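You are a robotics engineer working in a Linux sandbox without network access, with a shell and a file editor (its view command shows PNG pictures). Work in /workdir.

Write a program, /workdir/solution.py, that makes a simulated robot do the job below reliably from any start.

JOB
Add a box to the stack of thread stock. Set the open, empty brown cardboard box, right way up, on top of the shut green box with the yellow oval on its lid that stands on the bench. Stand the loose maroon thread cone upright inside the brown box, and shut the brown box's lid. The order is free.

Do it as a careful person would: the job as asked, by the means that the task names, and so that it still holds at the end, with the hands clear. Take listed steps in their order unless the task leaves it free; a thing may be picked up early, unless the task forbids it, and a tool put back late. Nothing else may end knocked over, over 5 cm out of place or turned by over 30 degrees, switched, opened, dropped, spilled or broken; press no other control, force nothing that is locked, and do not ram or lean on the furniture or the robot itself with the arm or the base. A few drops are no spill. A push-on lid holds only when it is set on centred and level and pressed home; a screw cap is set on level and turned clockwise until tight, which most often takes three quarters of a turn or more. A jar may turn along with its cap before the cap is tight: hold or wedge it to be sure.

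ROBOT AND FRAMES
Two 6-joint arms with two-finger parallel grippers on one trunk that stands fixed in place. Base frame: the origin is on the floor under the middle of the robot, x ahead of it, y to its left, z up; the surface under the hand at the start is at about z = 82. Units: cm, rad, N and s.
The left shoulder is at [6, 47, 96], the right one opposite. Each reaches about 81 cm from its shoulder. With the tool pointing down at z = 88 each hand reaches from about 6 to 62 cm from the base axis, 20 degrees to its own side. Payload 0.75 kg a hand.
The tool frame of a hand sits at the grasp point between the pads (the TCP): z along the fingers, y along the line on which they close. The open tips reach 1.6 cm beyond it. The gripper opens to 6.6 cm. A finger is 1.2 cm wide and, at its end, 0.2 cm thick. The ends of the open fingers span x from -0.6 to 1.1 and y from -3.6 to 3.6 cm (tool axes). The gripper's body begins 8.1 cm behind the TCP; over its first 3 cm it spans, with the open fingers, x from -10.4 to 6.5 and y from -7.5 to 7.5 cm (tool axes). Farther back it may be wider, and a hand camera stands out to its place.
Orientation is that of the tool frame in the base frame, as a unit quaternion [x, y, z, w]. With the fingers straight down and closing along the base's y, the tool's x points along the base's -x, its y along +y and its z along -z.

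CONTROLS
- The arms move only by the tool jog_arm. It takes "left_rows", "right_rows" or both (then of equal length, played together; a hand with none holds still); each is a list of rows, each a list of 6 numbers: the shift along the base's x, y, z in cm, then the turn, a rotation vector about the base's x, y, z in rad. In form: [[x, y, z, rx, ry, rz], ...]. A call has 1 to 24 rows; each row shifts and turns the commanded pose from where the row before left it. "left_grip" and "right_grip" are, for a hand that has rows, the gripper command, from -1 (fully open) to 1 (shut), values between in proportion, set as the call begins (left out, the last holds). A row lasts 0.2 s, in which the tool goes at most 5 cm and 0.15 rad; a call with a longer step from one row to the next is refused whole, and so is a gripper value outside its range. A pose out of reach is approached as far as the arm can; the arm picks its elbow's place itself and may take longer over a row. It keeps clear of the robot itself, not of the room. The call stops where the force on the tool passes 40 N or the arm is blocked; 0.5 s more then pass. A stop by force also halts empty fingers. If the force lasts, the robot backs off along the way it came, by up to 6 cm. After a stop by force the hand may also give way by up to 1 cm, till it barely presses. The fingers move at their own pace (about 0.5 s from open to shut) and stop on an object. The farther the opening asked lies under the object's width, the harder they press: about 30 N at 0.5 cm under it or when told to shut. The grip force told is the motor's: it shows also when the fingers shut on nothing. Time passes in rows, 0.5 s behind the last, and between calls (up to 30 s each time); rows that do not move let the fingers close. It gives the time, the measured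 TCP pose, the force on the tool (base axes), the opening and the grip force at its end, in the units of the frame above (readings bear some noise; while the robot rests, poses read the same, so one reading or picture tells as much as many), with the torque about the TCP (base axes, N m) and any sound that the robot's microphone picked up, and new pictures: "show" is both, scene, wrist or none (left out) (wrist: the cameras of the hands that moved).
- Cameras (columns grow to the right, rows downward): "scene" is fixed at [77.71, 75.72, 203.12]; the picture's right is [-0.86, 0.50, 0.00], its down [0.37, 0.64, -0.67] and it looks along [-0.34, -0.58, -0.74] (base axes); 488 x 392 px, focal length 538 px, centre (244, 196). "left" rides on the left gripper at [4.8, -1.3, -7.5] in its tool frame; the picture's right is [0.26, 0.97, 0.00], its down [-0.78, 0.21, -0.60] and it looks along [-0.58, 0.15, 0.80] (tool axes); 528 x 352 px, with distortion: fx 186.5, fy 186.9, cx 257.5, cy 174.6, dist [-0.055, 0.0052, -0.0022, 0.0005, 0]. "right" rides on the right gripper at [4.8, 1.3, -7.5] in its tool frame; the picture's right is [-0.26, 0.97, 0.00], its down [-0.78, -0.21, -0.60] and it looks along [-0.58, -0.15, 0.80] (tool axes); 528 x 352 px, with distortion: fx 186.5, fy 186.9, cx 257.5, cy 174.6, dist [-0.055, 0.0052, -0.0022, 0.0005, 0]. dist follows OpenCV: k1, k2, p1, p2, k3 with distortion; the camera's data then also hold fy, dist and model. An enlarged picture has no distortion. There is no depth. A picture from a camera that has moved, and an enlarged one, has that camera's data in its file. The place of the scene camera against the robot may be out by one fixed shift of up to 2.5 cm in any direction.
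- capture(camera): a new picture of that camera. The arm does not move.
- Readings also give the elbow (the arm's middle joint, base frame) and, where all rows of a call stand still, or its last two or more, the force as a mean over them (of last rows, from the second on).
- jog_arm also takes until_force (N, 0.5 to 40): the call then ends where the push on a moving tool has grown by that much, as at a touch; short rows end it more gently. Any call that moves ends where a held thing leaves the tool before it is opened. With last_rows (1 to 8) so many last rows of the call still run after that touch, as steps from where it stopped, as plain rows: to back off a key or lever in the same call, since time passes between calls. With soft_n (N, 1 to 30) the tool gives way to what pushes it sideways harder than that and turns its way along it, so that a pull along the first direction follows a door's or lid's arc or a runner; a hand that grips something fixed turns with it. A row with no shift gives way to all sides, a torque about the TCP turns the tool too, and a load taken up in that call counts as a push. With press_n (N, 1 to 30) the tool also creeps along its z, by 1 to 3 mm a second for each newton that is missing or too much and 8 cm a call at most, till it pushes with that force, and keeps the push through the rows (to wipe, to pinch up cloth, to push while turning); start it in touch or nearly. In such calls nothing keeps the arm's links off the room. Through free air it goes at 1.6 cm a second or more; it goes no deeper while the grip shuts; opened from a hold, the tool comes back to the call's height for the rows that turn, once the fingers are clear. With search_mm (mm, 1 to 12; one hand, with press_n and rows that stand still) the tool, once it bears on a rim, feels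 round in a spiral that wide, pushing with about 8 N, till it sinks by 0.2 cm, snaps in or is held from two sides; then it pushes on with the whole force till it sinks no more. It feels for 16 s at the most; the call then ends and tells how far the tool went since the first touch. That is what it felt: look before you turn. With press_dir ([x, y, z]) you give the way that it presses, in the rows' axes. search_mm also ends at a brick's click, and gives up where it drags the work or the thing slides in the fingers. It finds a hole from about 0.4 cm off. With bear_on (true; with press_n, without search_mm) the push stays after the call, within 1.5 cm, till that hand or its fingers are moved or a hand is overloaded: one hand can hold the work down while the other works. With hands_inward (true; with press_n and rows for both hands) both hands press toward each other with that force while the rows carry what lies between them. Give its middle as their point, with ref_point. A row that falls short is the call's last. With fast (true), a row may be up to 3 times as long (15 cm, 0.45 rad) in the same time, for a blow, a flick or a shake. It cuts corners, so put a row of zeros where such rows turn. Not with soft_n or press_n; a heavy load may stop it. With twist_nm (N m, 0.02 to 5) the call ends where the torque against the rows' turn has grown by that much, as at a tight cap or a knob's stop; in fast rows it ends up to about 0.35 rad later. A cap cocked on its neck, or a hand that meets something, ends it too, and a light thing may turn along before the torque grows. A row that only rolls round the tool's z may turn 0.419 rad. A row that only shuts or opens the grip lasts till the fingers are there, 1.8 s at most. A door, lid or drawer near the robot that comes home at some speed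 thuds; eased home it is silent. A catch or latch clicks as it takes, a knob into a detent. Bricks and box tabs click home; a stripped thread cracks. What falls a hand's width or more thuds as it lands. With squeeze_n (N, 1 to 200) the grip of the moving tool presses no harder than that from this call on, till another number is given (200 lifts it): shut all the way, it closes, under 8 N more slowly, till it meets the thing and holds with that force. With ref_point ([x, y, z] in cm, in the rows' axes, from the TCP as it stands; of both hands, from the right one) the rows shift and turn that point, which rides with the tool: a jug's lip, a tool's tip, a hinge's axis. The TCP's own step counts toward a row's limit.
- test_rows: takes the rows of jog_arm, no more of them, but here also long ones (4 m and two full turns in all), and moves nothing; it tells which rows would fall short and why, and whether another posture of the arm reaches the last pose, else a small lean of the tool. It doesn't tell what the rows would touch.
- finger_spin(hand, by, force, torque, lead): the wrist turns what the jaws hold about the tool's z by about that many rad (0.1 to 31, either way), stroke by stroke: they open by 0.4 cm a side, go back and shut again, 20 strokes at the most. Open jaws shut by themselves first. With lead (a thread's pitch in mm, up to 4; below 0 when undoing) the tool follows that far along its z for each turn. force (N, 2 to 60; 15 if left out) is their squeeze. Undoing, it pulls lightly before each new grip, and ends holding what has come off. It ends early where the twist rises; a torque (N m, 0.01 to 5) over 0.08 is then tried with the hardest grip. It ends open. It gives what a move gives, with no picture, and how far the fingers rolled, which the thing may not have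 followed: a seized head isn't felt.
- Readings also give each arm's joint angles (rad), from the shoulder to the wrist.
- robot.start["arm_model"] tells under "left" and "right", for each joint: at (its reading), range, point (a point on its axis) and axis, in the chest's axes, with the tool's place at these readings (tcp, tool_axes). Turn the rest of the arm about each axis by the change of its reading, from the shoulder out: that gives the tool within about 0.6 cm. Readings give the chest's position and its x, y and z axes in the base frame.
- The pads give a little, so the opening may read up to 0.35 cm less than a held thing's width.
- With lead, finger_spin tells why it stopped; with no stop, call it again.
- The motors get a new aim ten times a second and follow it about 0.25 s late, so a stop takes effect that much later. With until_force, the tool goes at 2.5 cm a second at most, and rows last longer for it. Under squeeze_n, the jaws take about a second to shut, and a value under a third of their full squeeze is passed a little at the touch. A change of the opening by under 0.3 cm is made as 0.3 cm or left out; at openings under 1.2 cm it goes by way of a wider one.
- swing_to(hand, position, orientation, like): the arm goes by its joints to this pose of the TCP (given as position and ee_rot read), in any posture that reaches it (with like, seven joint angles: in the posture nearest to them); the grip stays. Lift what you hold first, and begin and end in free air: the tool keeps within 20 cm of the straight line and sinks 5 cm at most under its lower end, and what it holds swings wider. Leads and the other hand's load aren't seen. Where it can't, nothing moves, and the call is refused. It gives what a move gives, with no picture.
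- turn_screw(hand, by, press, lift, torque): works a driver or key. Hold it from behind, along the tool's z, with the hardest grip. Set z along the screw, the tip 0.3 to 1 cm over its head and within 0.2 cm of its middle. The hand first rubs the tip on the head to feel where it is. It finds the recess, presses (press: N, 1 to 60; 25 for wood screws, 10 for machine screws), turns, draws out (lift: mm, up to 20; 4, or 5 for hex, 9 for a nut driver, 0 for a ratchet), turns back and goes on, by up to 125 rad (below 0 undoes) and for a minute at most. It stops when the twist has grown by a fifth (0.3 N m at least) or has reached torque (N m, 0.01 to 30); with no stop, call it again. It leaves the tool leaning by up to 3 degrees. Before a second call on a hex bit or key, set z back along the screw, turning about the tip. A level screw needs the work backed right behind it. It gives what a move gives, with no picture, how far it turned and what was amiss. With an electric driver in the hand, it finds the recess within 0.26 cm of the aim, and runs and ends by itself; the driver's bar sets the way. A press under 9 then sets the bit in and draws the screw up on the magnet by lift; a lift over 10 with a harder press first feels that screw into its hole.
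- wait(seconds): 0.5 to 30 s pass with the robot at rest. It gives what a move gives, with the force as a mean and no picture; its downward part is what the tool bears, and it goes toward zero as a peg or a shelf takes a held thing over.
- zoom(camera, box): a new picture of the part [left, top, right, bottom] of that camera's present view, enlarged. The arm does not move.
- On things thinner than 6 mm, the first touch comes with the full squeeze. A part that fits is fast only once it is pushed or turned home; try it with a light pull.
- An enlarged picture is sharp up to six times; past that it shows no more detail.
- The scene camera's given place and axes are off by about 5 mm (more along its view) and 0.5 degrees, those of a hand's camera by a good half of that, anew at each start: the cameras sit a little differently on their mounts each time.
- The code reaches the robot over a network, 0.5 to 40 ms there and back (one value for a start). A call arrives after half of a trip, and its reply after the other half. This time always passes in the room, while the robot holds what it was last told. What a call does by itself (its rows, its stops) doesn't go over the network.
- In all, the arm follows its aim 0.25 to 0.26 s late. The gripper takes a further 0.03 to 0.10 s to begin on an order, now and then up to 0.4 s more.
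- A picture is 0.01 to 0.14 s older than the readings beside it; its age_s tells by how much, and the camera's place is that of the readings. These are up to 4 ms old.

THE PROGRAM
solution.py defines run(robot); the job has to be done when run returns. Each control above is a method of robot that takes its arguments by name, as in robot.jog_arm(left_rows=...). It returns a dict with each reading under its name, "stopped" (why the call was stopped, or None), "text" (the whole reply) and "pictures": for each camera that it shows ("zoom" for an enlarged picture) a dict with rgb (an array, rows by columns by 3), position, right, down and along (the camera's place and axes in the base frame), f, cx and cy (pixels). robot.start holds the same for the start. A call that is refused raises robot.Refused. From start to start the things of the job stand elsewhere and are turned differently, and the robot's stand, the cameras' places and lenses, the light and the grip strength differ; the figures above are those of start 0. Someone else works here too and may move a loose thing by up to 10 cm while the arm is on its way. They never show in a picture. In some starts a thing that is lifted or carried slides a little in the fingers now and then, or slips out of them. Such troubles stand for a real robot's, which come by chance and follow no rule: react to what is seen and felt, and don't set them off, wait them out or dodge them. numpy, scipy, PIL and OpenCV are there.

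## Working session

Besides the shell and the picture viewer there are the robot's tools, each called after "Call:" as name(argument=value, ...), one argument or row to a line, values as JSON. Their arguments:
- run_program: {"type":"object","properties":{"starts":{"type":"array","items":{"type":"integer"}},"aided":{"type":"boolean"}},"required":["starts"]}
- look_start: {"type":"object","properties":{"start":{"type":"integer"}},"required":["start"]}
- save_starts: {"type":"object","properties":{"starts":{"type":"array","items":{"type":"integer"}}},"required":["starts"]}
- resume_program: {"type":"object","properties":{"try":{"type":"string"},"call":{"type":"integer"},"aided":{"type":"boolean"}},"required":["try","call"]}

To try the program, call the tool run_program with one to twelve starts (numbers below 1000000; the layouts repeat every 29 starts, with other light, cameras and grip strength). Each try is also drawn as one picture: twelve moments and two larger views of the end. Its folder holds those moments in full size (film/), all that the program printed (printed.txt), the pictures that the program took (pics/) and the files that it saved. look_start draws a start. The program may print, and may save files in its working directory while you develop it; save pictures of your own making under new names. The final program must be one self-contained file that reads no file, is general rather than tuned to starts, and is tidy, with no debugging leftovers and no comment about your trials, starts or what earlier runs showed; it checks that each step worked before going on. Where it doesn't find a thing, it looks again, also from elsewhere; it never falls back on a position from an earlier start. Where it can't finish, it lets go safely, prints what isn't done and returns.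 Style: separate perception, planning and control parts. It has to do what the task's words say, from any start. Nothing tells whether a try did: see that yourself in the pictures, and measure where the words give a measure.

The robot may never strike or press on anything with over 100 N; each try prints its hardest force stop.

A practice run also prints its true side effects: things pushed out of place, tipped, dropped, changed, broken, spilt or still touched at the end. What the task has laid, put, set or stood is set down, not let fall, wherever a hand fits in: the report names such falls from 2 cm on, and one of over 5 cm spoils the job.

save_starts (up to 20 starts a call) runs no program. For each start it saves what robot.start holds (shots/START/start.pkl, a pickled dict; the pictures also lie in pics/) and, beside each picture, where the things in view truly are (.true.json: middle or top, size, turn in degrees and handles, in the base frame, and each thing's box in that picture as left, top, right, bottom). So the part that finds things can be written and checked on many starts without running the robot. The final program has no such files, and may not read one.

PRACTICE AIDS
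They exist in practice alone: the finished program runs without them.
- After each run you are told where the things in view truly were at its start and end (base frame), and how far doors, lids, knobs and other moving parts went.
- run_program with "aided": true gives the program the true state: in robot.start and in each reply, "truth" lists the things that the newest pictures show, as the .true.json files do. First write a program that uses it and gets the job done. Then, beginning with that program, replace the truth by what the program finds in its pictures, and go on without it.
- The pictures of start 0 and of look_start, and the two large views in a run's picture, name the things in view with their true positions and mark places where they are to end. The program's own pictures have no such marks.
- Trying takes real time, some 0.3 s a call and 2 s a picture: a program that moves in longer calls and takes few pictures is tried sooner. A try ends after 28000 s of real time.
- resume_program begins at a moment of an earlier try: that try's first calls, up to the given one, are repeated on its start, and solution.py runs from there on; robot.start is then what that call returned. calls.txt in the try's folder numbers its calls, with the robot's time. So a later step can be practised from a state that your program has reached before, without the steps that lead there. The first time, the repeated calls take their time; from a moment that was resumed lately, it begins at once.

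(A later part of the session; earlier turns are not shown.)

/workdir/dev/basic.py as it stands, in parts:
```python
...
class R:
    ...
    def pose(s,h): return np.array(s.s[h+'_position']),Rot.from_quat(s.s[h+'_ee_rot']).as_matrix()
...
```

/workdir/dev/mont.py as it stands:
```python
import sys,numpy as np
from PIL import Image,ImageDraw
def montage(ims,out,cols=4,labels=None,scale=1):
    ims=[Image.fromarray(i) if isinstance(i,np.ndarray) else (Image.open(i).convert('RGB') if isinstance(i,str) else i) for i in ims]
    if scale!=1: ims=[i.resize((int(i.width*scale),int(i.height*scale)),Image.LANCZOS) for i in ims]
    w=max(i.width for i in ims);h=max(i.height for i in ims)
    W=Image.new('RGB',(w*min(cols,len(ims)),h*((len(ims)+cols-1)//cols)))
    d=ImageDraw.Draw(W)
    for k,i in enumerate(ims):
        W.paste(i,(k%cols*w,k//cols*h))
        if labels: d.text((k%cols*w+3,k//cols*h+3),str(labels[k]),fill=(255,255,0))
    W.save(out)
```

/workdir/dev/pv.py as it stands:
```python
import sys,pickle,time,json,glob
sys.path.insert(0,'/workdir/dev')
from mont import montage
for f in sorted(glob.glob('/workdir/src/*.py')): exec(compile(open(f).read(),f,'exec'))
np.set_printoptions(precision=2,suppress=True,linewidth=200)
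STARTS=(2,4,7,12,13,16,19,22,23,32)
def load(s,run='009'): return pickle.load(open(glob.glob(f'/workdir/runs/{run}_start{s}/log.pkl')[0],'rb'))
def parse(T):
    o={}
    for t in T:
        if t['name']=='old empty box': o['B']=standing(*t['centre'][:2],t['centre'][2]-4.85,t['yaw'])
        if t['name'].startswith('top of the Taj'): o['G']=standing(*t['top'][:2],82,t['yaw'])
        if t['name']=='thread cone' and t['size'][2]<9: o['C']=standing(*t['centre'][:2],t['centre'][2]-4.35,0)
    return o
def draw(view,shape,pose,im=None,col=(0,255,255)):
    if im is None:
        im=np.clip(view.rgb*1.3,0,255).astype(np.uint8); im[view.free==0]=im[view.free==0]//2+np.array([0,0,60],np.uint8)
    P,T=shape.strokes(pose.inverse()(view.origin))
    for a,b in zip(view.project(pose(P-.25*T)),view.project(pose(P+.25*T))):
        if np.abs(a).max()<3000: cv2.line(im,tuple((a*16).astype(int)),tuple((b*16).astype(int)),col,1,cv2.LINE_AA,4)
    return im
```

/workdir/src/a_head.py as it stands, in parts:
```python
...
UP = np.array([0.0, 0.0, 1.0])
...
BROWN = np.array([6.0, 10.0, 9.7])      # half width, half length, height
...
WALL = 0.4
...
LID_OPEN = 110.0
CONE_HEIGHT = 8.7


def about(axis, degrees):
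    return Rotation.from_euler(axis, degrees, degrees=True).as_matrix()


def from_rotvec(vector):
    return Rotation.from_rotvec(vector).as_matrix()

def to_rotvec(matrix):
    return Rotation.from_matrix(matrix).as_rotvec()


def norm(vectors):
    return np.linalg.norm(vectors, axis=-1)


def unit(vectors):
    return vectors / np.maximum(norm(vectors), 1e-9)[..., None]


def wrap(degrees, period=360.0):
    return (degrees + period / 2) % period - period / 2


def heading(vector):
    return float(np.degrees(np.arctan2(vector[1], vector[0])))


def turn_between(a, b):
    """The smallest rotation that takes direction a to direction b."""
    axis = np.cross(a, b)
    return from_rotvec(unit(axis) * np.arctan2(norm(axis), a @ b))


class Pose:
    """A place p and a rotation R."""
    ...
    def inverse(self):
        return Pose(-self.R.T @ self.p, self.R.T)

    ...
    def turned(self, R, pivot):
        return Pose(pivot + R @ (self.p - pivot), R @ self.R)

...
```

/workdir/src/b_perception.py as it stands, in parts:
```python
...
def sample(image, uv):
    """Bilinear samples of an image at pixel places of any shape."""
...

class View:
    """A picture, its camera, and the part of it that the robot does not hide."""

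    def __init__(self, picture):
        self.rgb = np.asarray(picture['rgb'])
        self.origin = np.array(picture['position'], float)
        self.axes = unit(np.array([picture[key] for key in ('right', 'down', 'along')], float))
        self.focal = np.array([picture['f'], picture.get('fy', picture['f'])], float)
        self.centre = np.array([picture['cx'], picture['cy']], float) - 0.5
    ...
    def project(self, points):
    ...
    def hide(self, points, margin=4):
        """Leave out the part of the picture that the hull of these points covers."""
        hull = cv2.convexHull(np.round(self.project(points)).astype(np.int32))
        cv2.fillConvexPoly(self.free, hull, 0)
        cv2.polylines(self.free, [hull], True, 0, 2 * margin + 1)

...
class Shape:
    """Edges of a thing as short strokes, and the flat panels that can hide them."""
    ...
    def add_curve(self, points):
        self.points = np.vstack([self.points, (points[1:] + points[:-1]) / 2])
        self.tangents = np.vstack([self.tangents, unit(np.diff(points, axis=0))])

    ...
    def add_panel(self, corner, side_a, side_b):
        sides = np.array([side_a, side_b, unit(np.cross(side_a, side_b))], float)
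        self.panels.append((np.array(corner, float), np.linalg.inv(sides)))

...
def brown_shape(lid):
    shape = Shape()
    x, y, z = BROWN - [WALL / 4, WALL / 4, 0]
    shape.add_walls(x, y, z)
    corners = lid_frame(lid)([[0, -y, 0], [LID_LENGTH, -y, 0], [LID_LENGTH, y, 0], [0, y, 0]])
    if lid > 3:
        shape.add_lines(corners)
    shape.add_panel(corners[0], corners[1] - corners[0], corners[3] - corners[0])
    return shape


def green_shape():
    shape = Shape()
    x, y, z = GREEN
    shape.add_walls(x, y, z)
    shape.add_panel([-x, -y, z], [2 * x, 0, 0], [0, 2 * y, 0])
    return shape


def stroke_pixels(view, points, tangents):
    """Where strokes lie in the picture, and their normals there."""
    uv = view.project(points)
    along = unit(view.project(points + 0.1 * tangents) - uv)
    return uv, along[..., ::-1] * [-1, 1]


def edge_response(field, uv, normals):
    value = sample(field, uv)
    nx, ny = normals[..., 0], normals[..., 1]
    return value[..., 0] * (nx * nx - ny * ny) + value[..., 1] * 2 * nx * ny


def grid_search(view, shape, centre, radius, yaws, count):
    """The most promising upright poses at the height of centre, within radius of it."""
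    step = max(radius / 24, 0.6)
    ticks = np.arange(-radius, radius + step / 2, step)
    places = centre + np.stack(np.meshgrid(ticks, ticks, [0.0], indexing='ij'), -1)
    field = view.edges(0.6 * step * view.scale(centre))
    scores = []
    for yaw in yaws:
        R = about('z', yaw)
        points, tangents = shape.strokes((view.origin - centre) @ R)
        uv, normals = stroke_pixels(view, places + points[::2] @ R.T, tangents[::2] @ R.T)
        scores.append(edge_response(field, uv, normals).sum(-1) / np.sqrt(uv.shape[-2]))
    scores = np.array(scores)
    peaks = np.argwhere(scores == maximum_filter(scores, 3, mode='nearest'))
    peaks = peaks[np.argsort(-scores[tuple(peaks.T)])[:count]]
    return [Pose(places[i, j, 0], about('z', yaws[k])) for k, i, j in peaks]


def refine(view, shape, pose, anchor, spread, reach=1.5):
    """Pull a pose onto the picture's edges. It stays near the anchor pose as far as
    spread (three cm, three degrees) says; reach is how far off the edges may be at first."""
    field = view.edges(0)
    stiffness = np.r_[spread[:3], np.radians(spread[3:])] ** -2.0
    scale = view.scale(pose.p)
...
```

View /workdir/pics/z.png

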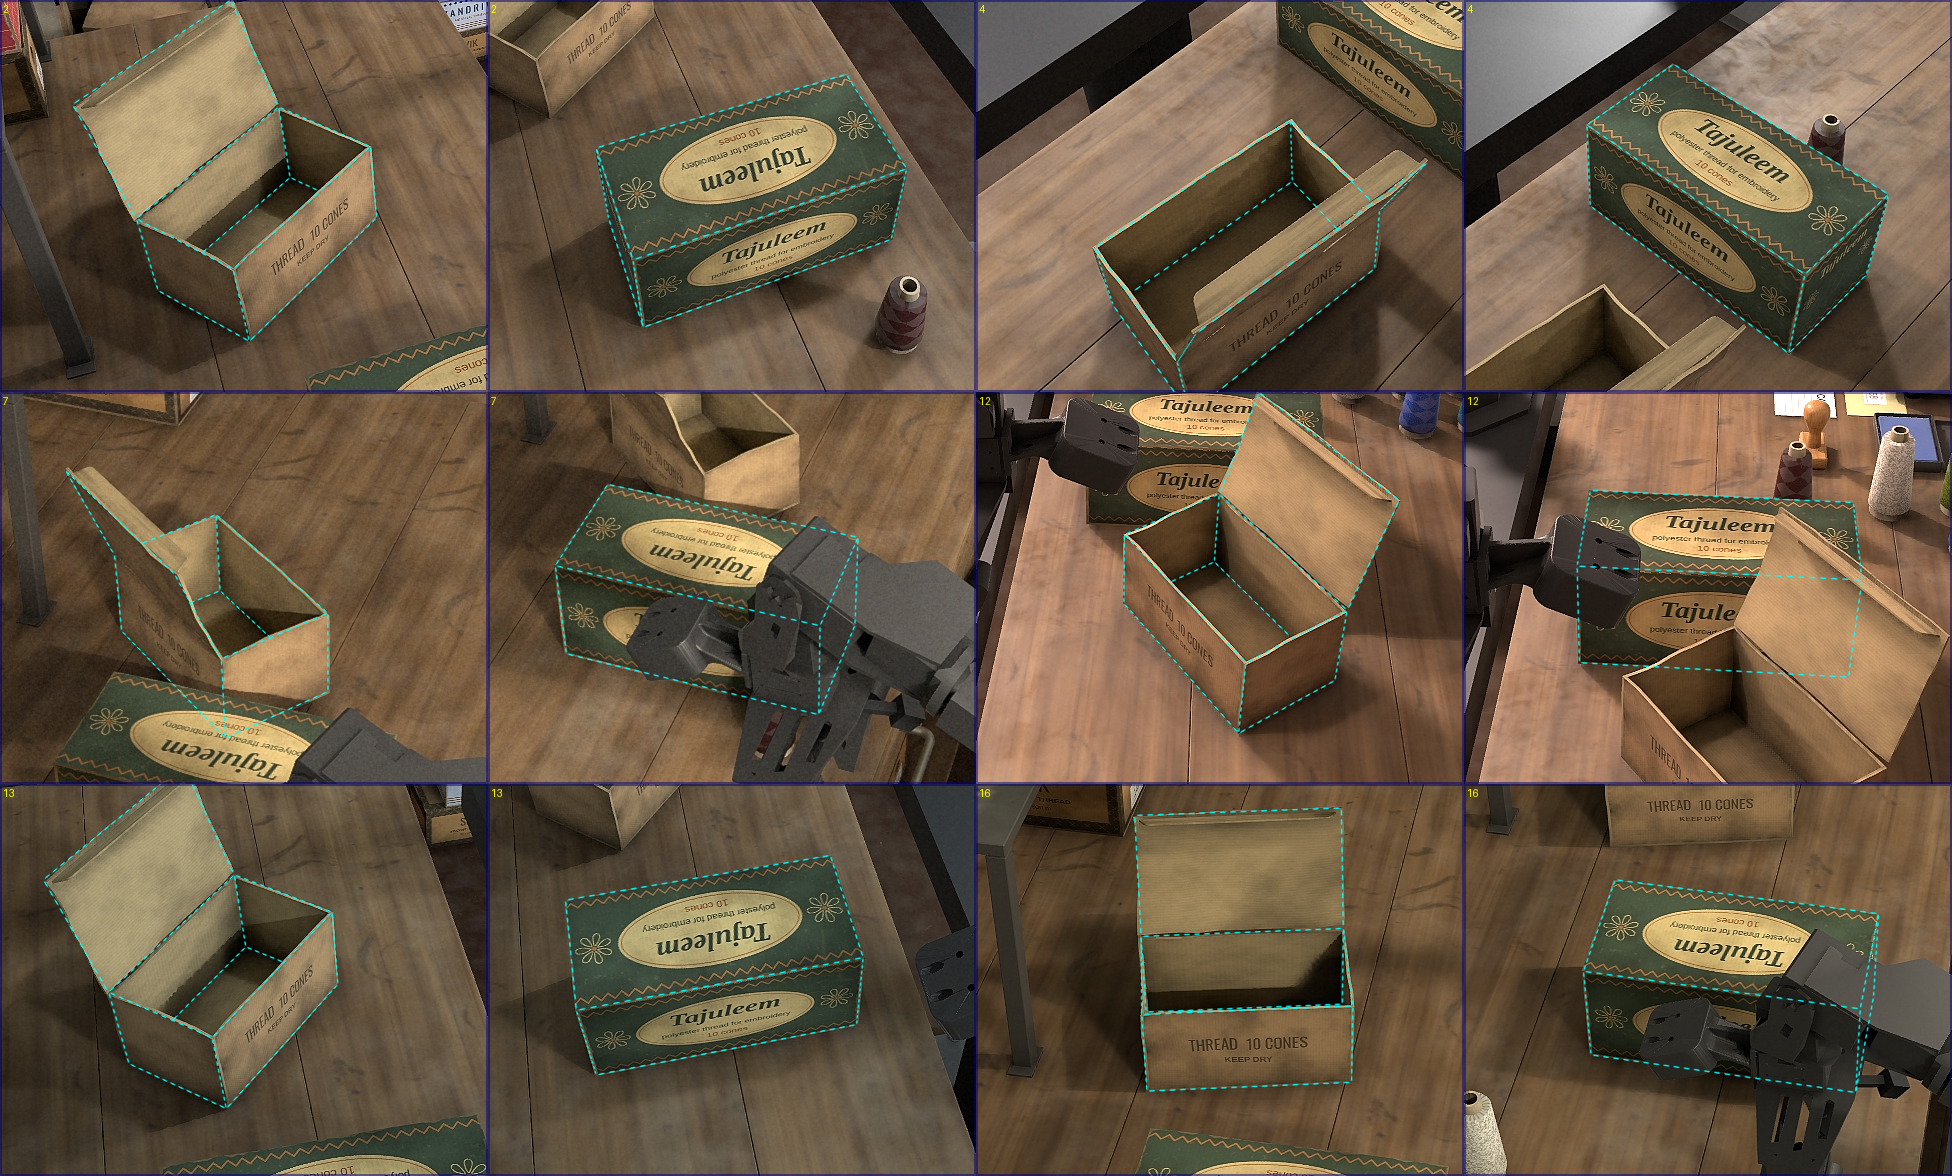

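```bash
cd /workdir/dev; cat > t2.py <<'E'
from pv import *
ims=[]
for s in (2,13,4,32):
    L={l['tag']:l for l in load(s)}; T=parse(L['full']['truth'])
    v=View(L['G']['pic']); shape=green_shape()
    f=max([refine(v,shape,p,p,[5,5,2,.7,.7,10]) for p in grid_search(v,shape,T['G'].p,6,np.arange(246,294,6),12)],key=lambda f:f.score)
    a,b=np.meshgrid(np.arange(-14,14,.05),np.arange(-7,7,.05))
    side=np.sign(f.pose.inverse()(v.origin)[0])
    for name,P in(('top',np.stack([b,a,0*a+11.8],-1)),('side',np.stack([0*a+side*6.25,a,5.9+b],-1))):
        im=sample(v.rgb,v.project(f.pose(P)))
        r=cv2.GaussianBlur(im[...,0],(0,0),1); m=(r>(np.percentile(r,90)+np.percentile(r,30))/2).astype(np.uint8)
        m=cv2.morphologyEx(m,cv2.MORPH_CLOSE,np.ones((5,5)));m=cv2.morphologyEx(m,cv2.MORPH_OPEN,np.ones((5,5)))
        c=max(cv2.findContours(m,cv2.RETR_EXTERNAL,cv2.CHAIN_APPROX_NONE)[0],key=lambda c:cv2.contourArea(c)*(cv2.pointPolygonTest(c,(280,140),False)>0))
        (x,y),(w,h),an=cv2.fitEllipse(c); print(s,name,'%.2f %.2f half %.2f %.2f'%(x*.05-14,y*.05-7,w*.025,h*.025),an)
        ims.append(im)
    # cone
    v=View(L['C']['pic']); c=T['C'].p+f.pose.p-T['G'].p
    d=unit((v.origin-c)*[1,1,0]); e=np.cross(UP,d)
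    if s in(2,13):
        im=cv2.resize(np.clip(v.rgb*1.4,0,255).astype(np.uint8),None,fx=1,fy=1)
        ims.append(im[60:340]); 
montage(ims,'/workdir/pics/z.png',cols=3)
E
python t2.py
```

```text
2 top -0.02 0.01 half 4.14 8.65 89.43292999267578
2 side -0.10 -0.14 half 3.74 8.47 90.16348266601562
13 top 0.01 0.01 half 4.13 8.65 89.22946166992188
13 side -0.09 -0.17 half 3.76 8.49 89.49030303955078
4 top 0.01 -0.00 half 4.10 8.62 89.81217956542969
4 side -0.02 -0.05 half 3.71 8.45 89.78138732910156
32 top -0.02 -0.01 half 4.09 8.62 90.12194061279297
32 side -0.03 -0.05 half 3.68 8.42 89.65821838378906
```

View /workdir/pics/z.png

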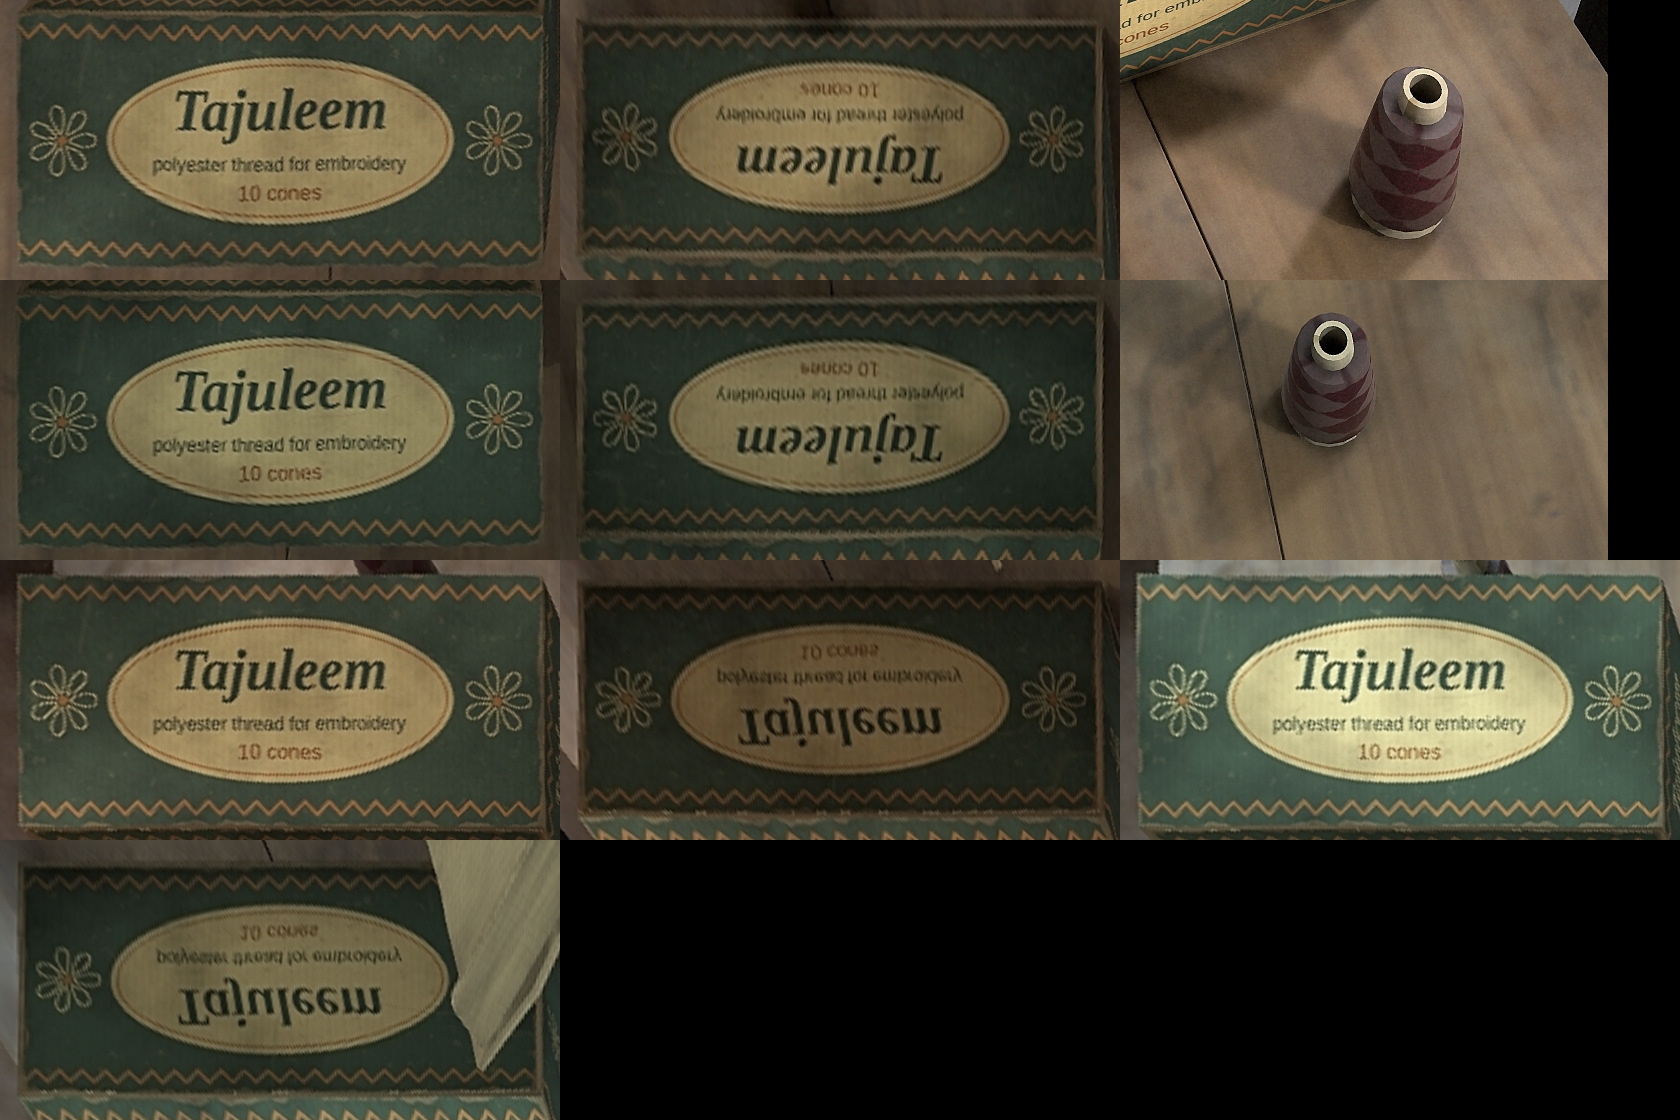

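```bash
cd /workdir; python - <<'E'
import re
p='src/a_head.py'; s=open(p).read()
s=s.replace("CONE_HEIGHT = 8.7\n",'''CONE_HEIGHT = 8.7
CONE_PROFILE = np.array([[0.0, 2.15], [0.6, 2.25], [6.9, 1.7], [7.3, 0.9], [8.7, 0.85]])  # z, radius

# Cuts through a finger, in the tool frame: z, least and greatest x, outer y beyond the pad.
FINGER = np.array([[1.6, -0.3, 0.8, 0.2], [0.0, -0.7, 1.3, 0.8], [-1.3, -1.1, 1.7, 1.3],
                   [-2.6, -1.5, 2.2, 1.9], [-4.0, -2.0, 3.2, 2.4], [-5.3, -2.3, 3.4, 2.7],
                   [-6.6, -2.3, 2.8, 2.8], [-8.0, -1.7, 2.5, 2.8]])
FULL_OPEN = 6.6
''')
open(p,'w').write(s)
p='src/b_perception.py'; s=open(p).read()
s=s.replace('''    shape.add_panel([-x, -y, z], [2 * x, 0, 0], [0, 2 * y, 0])
    return shape
''','''    shape.add_panel([-x, -y, z], [2 * x, 0, 0], [0, 2 * y, 0])
    shape.add_curve(circle(48) * [4.05, 8.55, 0] + z * UP)
    for side in (-x, x):
        shape.add_curve(circle(48)[:, ::-1] * [0, 8.4, 3.7] + [side, 0, 5.8])
    return shape


class ConeShape:
    """The cone's outline and rims, which depend on where it is seen from."""

    def strokes(self, eye):
        shape = Shape()
        ring = circle(20) @ about('z', heading(eye)).T
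        far = np.hypot(eye[0], eye[1])
        (z0, r0), (z1, r1), (z2, r2), (z3, r3), (z4, r4) = CONE_PROFILE
        slope = (r1 - r2) / (z2 - z1)
        limb = np.degrees(np.arccos(np.clip((r1 - slope * (eye[2] - z1)) / max(far, 1e-6), -1, 1)))
        for angle in (limb, -limb):
            out = about('z', heading(eye) + angle)[:, 0]
            shape.add_curve(np.linspace(r1 * out + z1 * UP, r2 * out + z2 * UP, 13))
        near = int(np.clip(limb / 18, 2, 8))
        near_arc = np.vstack([ring[-near - 1:-1], ring[:near + 1]])
        far_arc = ring[near + 1:-near - 1]
        shape.add_curve(near_arc * r0 + z0 * UP)
        shape.add_curve(near_arc * r1 + z1 * UP)
        shape.add_curve(far_arc * r2 + z2 * UP)
        shape.add_curve(near_arc[::2] * r3 + z3 * UP)
        shape.add_curve(ring * (r4 - 0.1) + z4 * UP)
        return shape.points, shape.tangents


def cone_hull():
    return np.vstack([circle(12) * radius + z * UP for z, radius in CONE_PROFILE])


def hide_fingers(view, tool, opening):
    for side in (-1, 1):
        cuts = np.array([[[x, side * (opening / 2 + y), z] for x in (x0, x1) for y in (0, y1)]
                         for z, x0, x1, y1 in FINGER])
        for pair in zip(cuts[:-1], cuts[1:]):
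            view.hide(tool(np.vstack(pair)), 7)
''')
s=s.replace('''class View:''','''def circle(count):
    angles = np.linspace(0, 2 * np.pi, count + 1)
    return np.stack([np.cos(angles), np.sin(angles), 0 * angles], 1)


class View:''')
s=s.replace("x, y, z = BROWN - [WALL / 4, WALL / 4, 0]","x, y, z = BROWN + [-0.05, -0.05, 0.1]")
open(p,'w').write(s)
E
cd dev; cat >> pv.py <<'E'
def tool_of(l):
    h=l['cam']; st=l['state']; return Pose(st[h+'_position'],Rotation.from_quat(st[h+'_ee_rot']).as_matrix())
def view_of(l):
    v=View(l['pic'])
    if l['cam']!='scene': hide_fingers(v,tool_of(l),l['state'][l['cam']+'_width'])
    return v
E
cat > t3.py <<'E'
from pv import *
ims=[];lb=[]
for s in STARTS:
    L={l['tag']:l for l in load(s)}; T=parse(L['full']['truth'])
    for tag in('B','G','B1','B2','B3','G1','G2','G3','G4'):
        key=tag[0]; shape=brown_shape(110) if key=='B' else green_shape()
        v=view_of(L[tag]); t0=time.time()
        cand=grid_search(v,shape,T[key].p+[1.5,-1,0],7,T[key].yaw+np.arange(-18,19,6),10); t1=time.time()
        sp=[5,5,2,.7,.7,10] if len(tag)==1 else [5,5,1.5,4,4,10]
        F=[refine(v,shape,p,p,sp) for p in cand]
        k=int(np.argmax([f.score for f in F])); f=F[k]
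        other=[g.score for g in F if norm(g.pose.p-f.pose.p)>2 or abs(wrap(g.pose.yaw-f.pose.yaw))>8]
        P=f.pose
        if len(tag)>1: P=P.turned(turn_between(P.R[:,2],UP),tool_of(L[tag]).p)
        print(s,tag,k,'%.2f'%f.score,f.seen,'2nd %.2f'%max(other+[0]),P.p-T[key].p,'%.1f'%(wrap(P.yaw-T[key].yaw,360 if key=='B' else 180)),np.degrees(to_rotvec(turn_between(f.pose.R[:,2],UP)))[:2].round(1))
        if tag in('B2','B3','G2','G4'): ims.append(draw(v,shape,f.pose));lb.append(f'{s} {tag}')
montage(ims[:16],'/workdir/pics/z.png',labels=lb,scale=.9)
E
python t3.py
```

```text
2 B 7 0.69 200 2nd 0.26 [-1.48  0.89  1.45] -0.5 [-0.1 -0.1]
2 G 0 0.82 249 2nd 0.37 [-1.62  0.47  0.86] 0.3 [ 0.2 -0.2]
2 B1 3 0.64 168 2nd 0.32 [-1.9   2.31 -1.51] 0.7 [0.8 6.3]
2 B2 0 0.65 174 2nd 0.45 [-1.52  2.04 -0.52] -1.1 [2.9 5.7]
2 B3 0 0.68 159 2nd 0.49 [0.93 0.53 1.01] 3.7 [-2.4 -0.1]
2 G1 0 0.78 239 2nd 0.58 [-0.83  0.61 -0.07] 2.3 [-2.8  0.8]
2 G2 0 0.83 213 2nd 0.44 [-0.67  0.33  0.11] 1.3 [-2.9  1.9]
2 G3 0 0.76 231 2nd 0.58 [ 0.08  0.99 -0.81] -1.5 [0.7 0.3]
2 G4 0 0.76 219 2nd 0.55 [-0.14  0.08 -0.72] -1.5 [-0.1  0.6]
4 B 4 0.64 196 2nd 0.52 [ 1.07  1.22 -0.23] -0.4 [-0.2 -0. ]
4 G 0 0.85 249 2nd 0.68 [1.44 1.37 0.26] -0.7 [-0.2 -0.2]
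4 B1 0 0.72 170 2nd 0.42 [ 0.63 -1.91 -0.38] -1.0 [2.9 0.3]
4 B2 6 0.73 192 2nd 0.52 [ 0.56 -1.62 -0.93] 0.7 [ 1.2 -0.3]
4 B3 0 0.74 172 2nd 0.32 [ 0.44 -0.39  0.71] -0.4 [1.5 2.4]
4 G1 0 0.79 232 2nd 0.48 [ 0.72 -1.13 -1.07] -1.8 [2.  1.8]
4 G2 1 0.83 187 2nd 0.47 [ 0.22 -0.51 -1.51] -0.8 [3.7 0. ]
4 G3 0 0.76 229 2nd 0.54 [-0.66  0.46 -0.12] -3.1 [-0.7  1.6]
4 G4 0 0.75 194 2nd 0.53 [-0.89  0.24 -0.07] -3.6 [-1.   1.4]
7 B 4 0.49 193 2nd 0.30 [ 2.43  0.36 -0.46] 0.7 [ 0.1 -0.1]
7 G 4 0.46 249 2nd 0.28 [1.84 1.25 0.28] 0.6 [0.2 0. ]
7 B1 8 0.68 162 2nd 0.47 [-1.15  0.49 -0.09] -2.2 [-0.1  0.9]
7 B2 0 0.65 186 2nd 0.41 [-1.41  0.35 -0.27] -3.2 [0.3 1.5]
7 B3 6 0.73 165 2nd 0.42 [ 0.14 -0.29  0.57] -1.1 [-1.1 -0.4]
7 G1 0 0.81 230 2nd 0.42 [-0.35 -0.87 -0.42] -0.2 [-2.2 -0.9]
7 G2 0 0.85 208 2nd 0.61 [-0.03 -0.6  -0.03] -0.4 [-2.2 -0.8]
7 G3 0 0.69 241 2nd 0.49 [ 0.13  0.59 -0.18] 1.7 [1.1 2.2]
7 G4 0 0.69 200 2nd 0.45 [-0.07  0.16 -0.59] 2.4 [0.4 2.8]
12 B 1 0.77 201 2nd 0.31 [0.99 0.82 0.83] 0.3 [-0.1 -0.1]
12 G 7 0.49 224 2nd 0.37 [0.86 1.38 0.63] -0.1 [-0.2  0.1]
12 B1 1 0.62 177 2nd 0.35 [ 0.46 -0.8  -0.29] -1.5 [1.6 0.2]
12 B2 0 0.65 178 2nd 0.48 [ 0.32 -0.7  -0.24] -1.0 [ 1.  -0.5]
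12 B3 0 0.69 163 2nd 0.54 [ 0.13 -0.57 -0.23] -0.4 [ 0.7 -0.7]
12 G1 3 0.71 232 2nd 0.49 [ 0.41 -0.84 -1.11] -1.0 [-0.1  0.3]
12 G2 0 0.65 205 2nd 0.50 [-0.38 -0.4  -0.81] -1.9 [1.4 0.4]
12 G3 0 0.75 234 2nd 0.55 [-0.01  0.96 -0.58] -0.2 [ 3.4 -0.1]
12 G4 0 0.69 198 2nd 0.46 [-0.24  0.14 -0.69] 0.9 [2.4 1. ]
13 B 2 0.75 194 2nd 0.23 [ 1.43 -1.49  1.93] -0.1 [-0.2 -0.1]
13 G 0 0.86 224 2nd 0.48 [ 1.34 -1.89  1.38] 0.2 [ 0.1 -0. ]
13 B1 4 0.64 193 2nd 0.49 [-0.58  0.23 -0.14] -7.5 [1.4 2.6]
13 B2 0 0.62 190 2nd 0.43 [-0.42 -0.47 -0.71] -8.6 [-1.4  2.2]
13 B3 3 0.64 152 2nd 0.49 [-0.61 -1.14 -0.43] -3.9 [-4.7  0. ]
13 G1 0 0.74 242 2nd 0.44 [ 1.25 -1.29 -0.58] -4.7 [-4.7 -2.4]
13 G2 0 0.80 217 2nd 0.46 [ 1.44 -0.12 -0.36] -5.9 [-3.2 -2. ]
13 G3 0 0.75 223 2nd 0.56 [ 0.49  1.98 -1.13] 0.8 [ 0.6 -0.8]
13 G4 0 0.76 200 2nd 0.55 [ 0.2   0.9  -1.06] 0.4 [-0.8 -1.2]
16 B 8 0.83 190 2nd 0.58 [-2.58  0.39  1.15] 0.2 [-0.2 -0. ]
16 G 9 0.57 249 2nd 0.37 [-2.51  0.03  0.82] 0.1 [0.1 0. ]
16 B1 0 0.53 193 2nd 0.49 [ 0.26  0.21 -1.2 ] -1.8 [5.6 3.6]
16 B2 0 0.55 188 2nd 0.33 [ 0.37  0.08 -0.14] -0.8 [4.2 2.2]
16 B3 0 0.50 164 2nd 0.31 [-0.18 -0.07  0.53] -2.2 [1.6 4.8]
16 G1 0 0.70 239 2nd 0.50 [ 0.58 -0.05 -0.44] -0.8 [0.2 3.2]
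16 G2 0 0.75 205 2nd 0.41 [ 0.22  0.22 -1.  ] -0.2 [2.5 1.4]
16 G3 0 0.73 235 2nd 0.46 [ 0.38  1.   -0.54] 0.0 [-0.8  2.1]
16 G4 0 0.73 200 2nd 0.48 [ 0.15  0.6  -0.56] -0.5 [-1.8  1.5]
19 B 5 0.78 198 2nd 0.29 [0.73 0.92 1.41] -0.8 [-0.   0.2]
19 G 5 0.65 249 2nd 0.36 [1.05 0.42 0.57] -0.1 [0.3 0.2]
19 B1 0 0.63 167 2nd 0.41 [ 0.26 -1.92 -0.34] -3.2 [0.1 0.1]
19 B2 9 0.61 190 2nd 0.35 [ 0.25 -1.94 -0.61] -2.2 [-2.1 -0.7]
19 B3 0 0.63 161 2nd 0.42 [-0.2  -0.75  0.08] -3.2 [-1.   0.5]
19 G1 0 0.73 234 2nd 0.47 [ 0.71 -1.56 -1.04] -3.6 [-0.9 -0.1]
19 G2 1 0.76 200 2nd 0.43 [ 0.79 -0.8  -1.11] -3.8 [ 0.5 -1.2]
19 G3 0 0.75 229 2nd 0.56 [ 0.34  0.96 -1.15] -1.0 [-0.8  0.3]
19 G4 0 0.73 201 2nd 0.42 [ 0.14  0.38 -0.91] -1.5 [-1.9 -0.2]
22 B 8 0.58 182 2nd 0.35 [-0.63 -0.08 -1.2 ] -0.5 [ 0.1 -0.2]
22 G 0 0.68 249 2nd 0.38 [-0.62 -0.06 -0.64] -0.1 [-0.2 -0.2]
22 B1 1 0.56 172 2nd 0.51 [0.84 0.37 0.2 ] 2.9 [1.8 0.3]
22 B2 0 0.59 189 2nd 0.38 [0.02 0.62 0.42] 3.0 [3.2 1.7]
22 B3 9 0.66 163 2nd 0.49 [-0.19 -0.01 -0.43] 3.2 [3.  1.4]
22 G1 0 0.78 236 2nd 0.52 [-0.44  0.37 -0.34] 2.8 [1.2 3.8]
22 G2 0 0.73 206 2nd 0.58 [-0.57 -0.03 -0.42] 2.5 [1.9 3.7]
22 G3 0 0.74 239 2nd 0.49 [ 0.4   1.31 -0.29] 3.4 [ 3.3 -0. ]
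22 G4 0 0.69 204 2nd 0.48 [ 0.4   0.8  -0.46] 4.3 [2.  0.5]
23 B 0 0.75 201 2nd 0.45 [-0.82  2.5   1.13] 0.0 [-0.7 -0.1]
23 G 2 0.74 249 2nd 0.42 [-0.73  1.77  0.69] 0.4 [0.  0.1]
23 B1 0 0.71 194 2nd 0.56 [-1.23  1.24 -1.81] -1.9 [3.3 7.1]
23 B2 0 0.70 191 2nd 0.48 [-0.49  0.7  -0.98] -2.1 [2.6 6.1]
23 B3 1 0.70 164 2nd 0.37 [0.01 0.38 0.18] 0.4 [-0.8  2. ]
23 G1 0 0.80 242 2nd 0.60 [-0.    0.37 -0.44] -0.3 [-1.4  2.9]
23 G2 0 0.82 212 2nd 0.48 [ 0.53  0.3  -0.47] -1.2 [-0.5  2.3]
23 G3 0 0.63 245 2nd 0.41 [ 0.23 -0.55 -0.3 ] 0.3 [4. 2.]
23 G4 0 0.64 192 2nd 0.47 [ 0.23 -0.82 -0.66] 1.4 [3.5 3.1]
32 B 2 0.79 158 2nd 0.59 [ 1.09  1.74 -0.2 ] 0.7 [-0.4  0.1]
32 G 1 0.84 249 2nd 0.51 [1.06 1.6  0.4 ] -0.2 [-0.2 -0.2]
32 B1 0 0.62 155 2nd 0.40 [ 0.14  0.27 -0.13] -4.0 [-0.5  1.8]
32 B2 0 0.65 169 2nd 0.45 [ 0.35 -0.45  0.4 ] -2.7 [-2.6  0.6]
32 B3 3 0.69 167 2nd 0.52 [ 0.58 -0.49  0.43] -2.3 [-2.4 -0.1]
32 G1 0 0.79 243 2nd 0.56 [-0.16  0.11 -0.6 ] -3.3 [-3.2  1. ]
32 G2 0 0.86 216 2nd 0.66 [0.43 0.28 0.04] -3.3 [-2.5 -0.4]
32 G3 0 0.77 222 2nd 0.58 [-0.08  1.3  -1.05] -0.1 [ 2.1 -0.2]
32 G4 3 0.75 220 2nd 0.55 [ 0.    0.45 -0.9 ] -0.3 [ 1.  -0.8]
```

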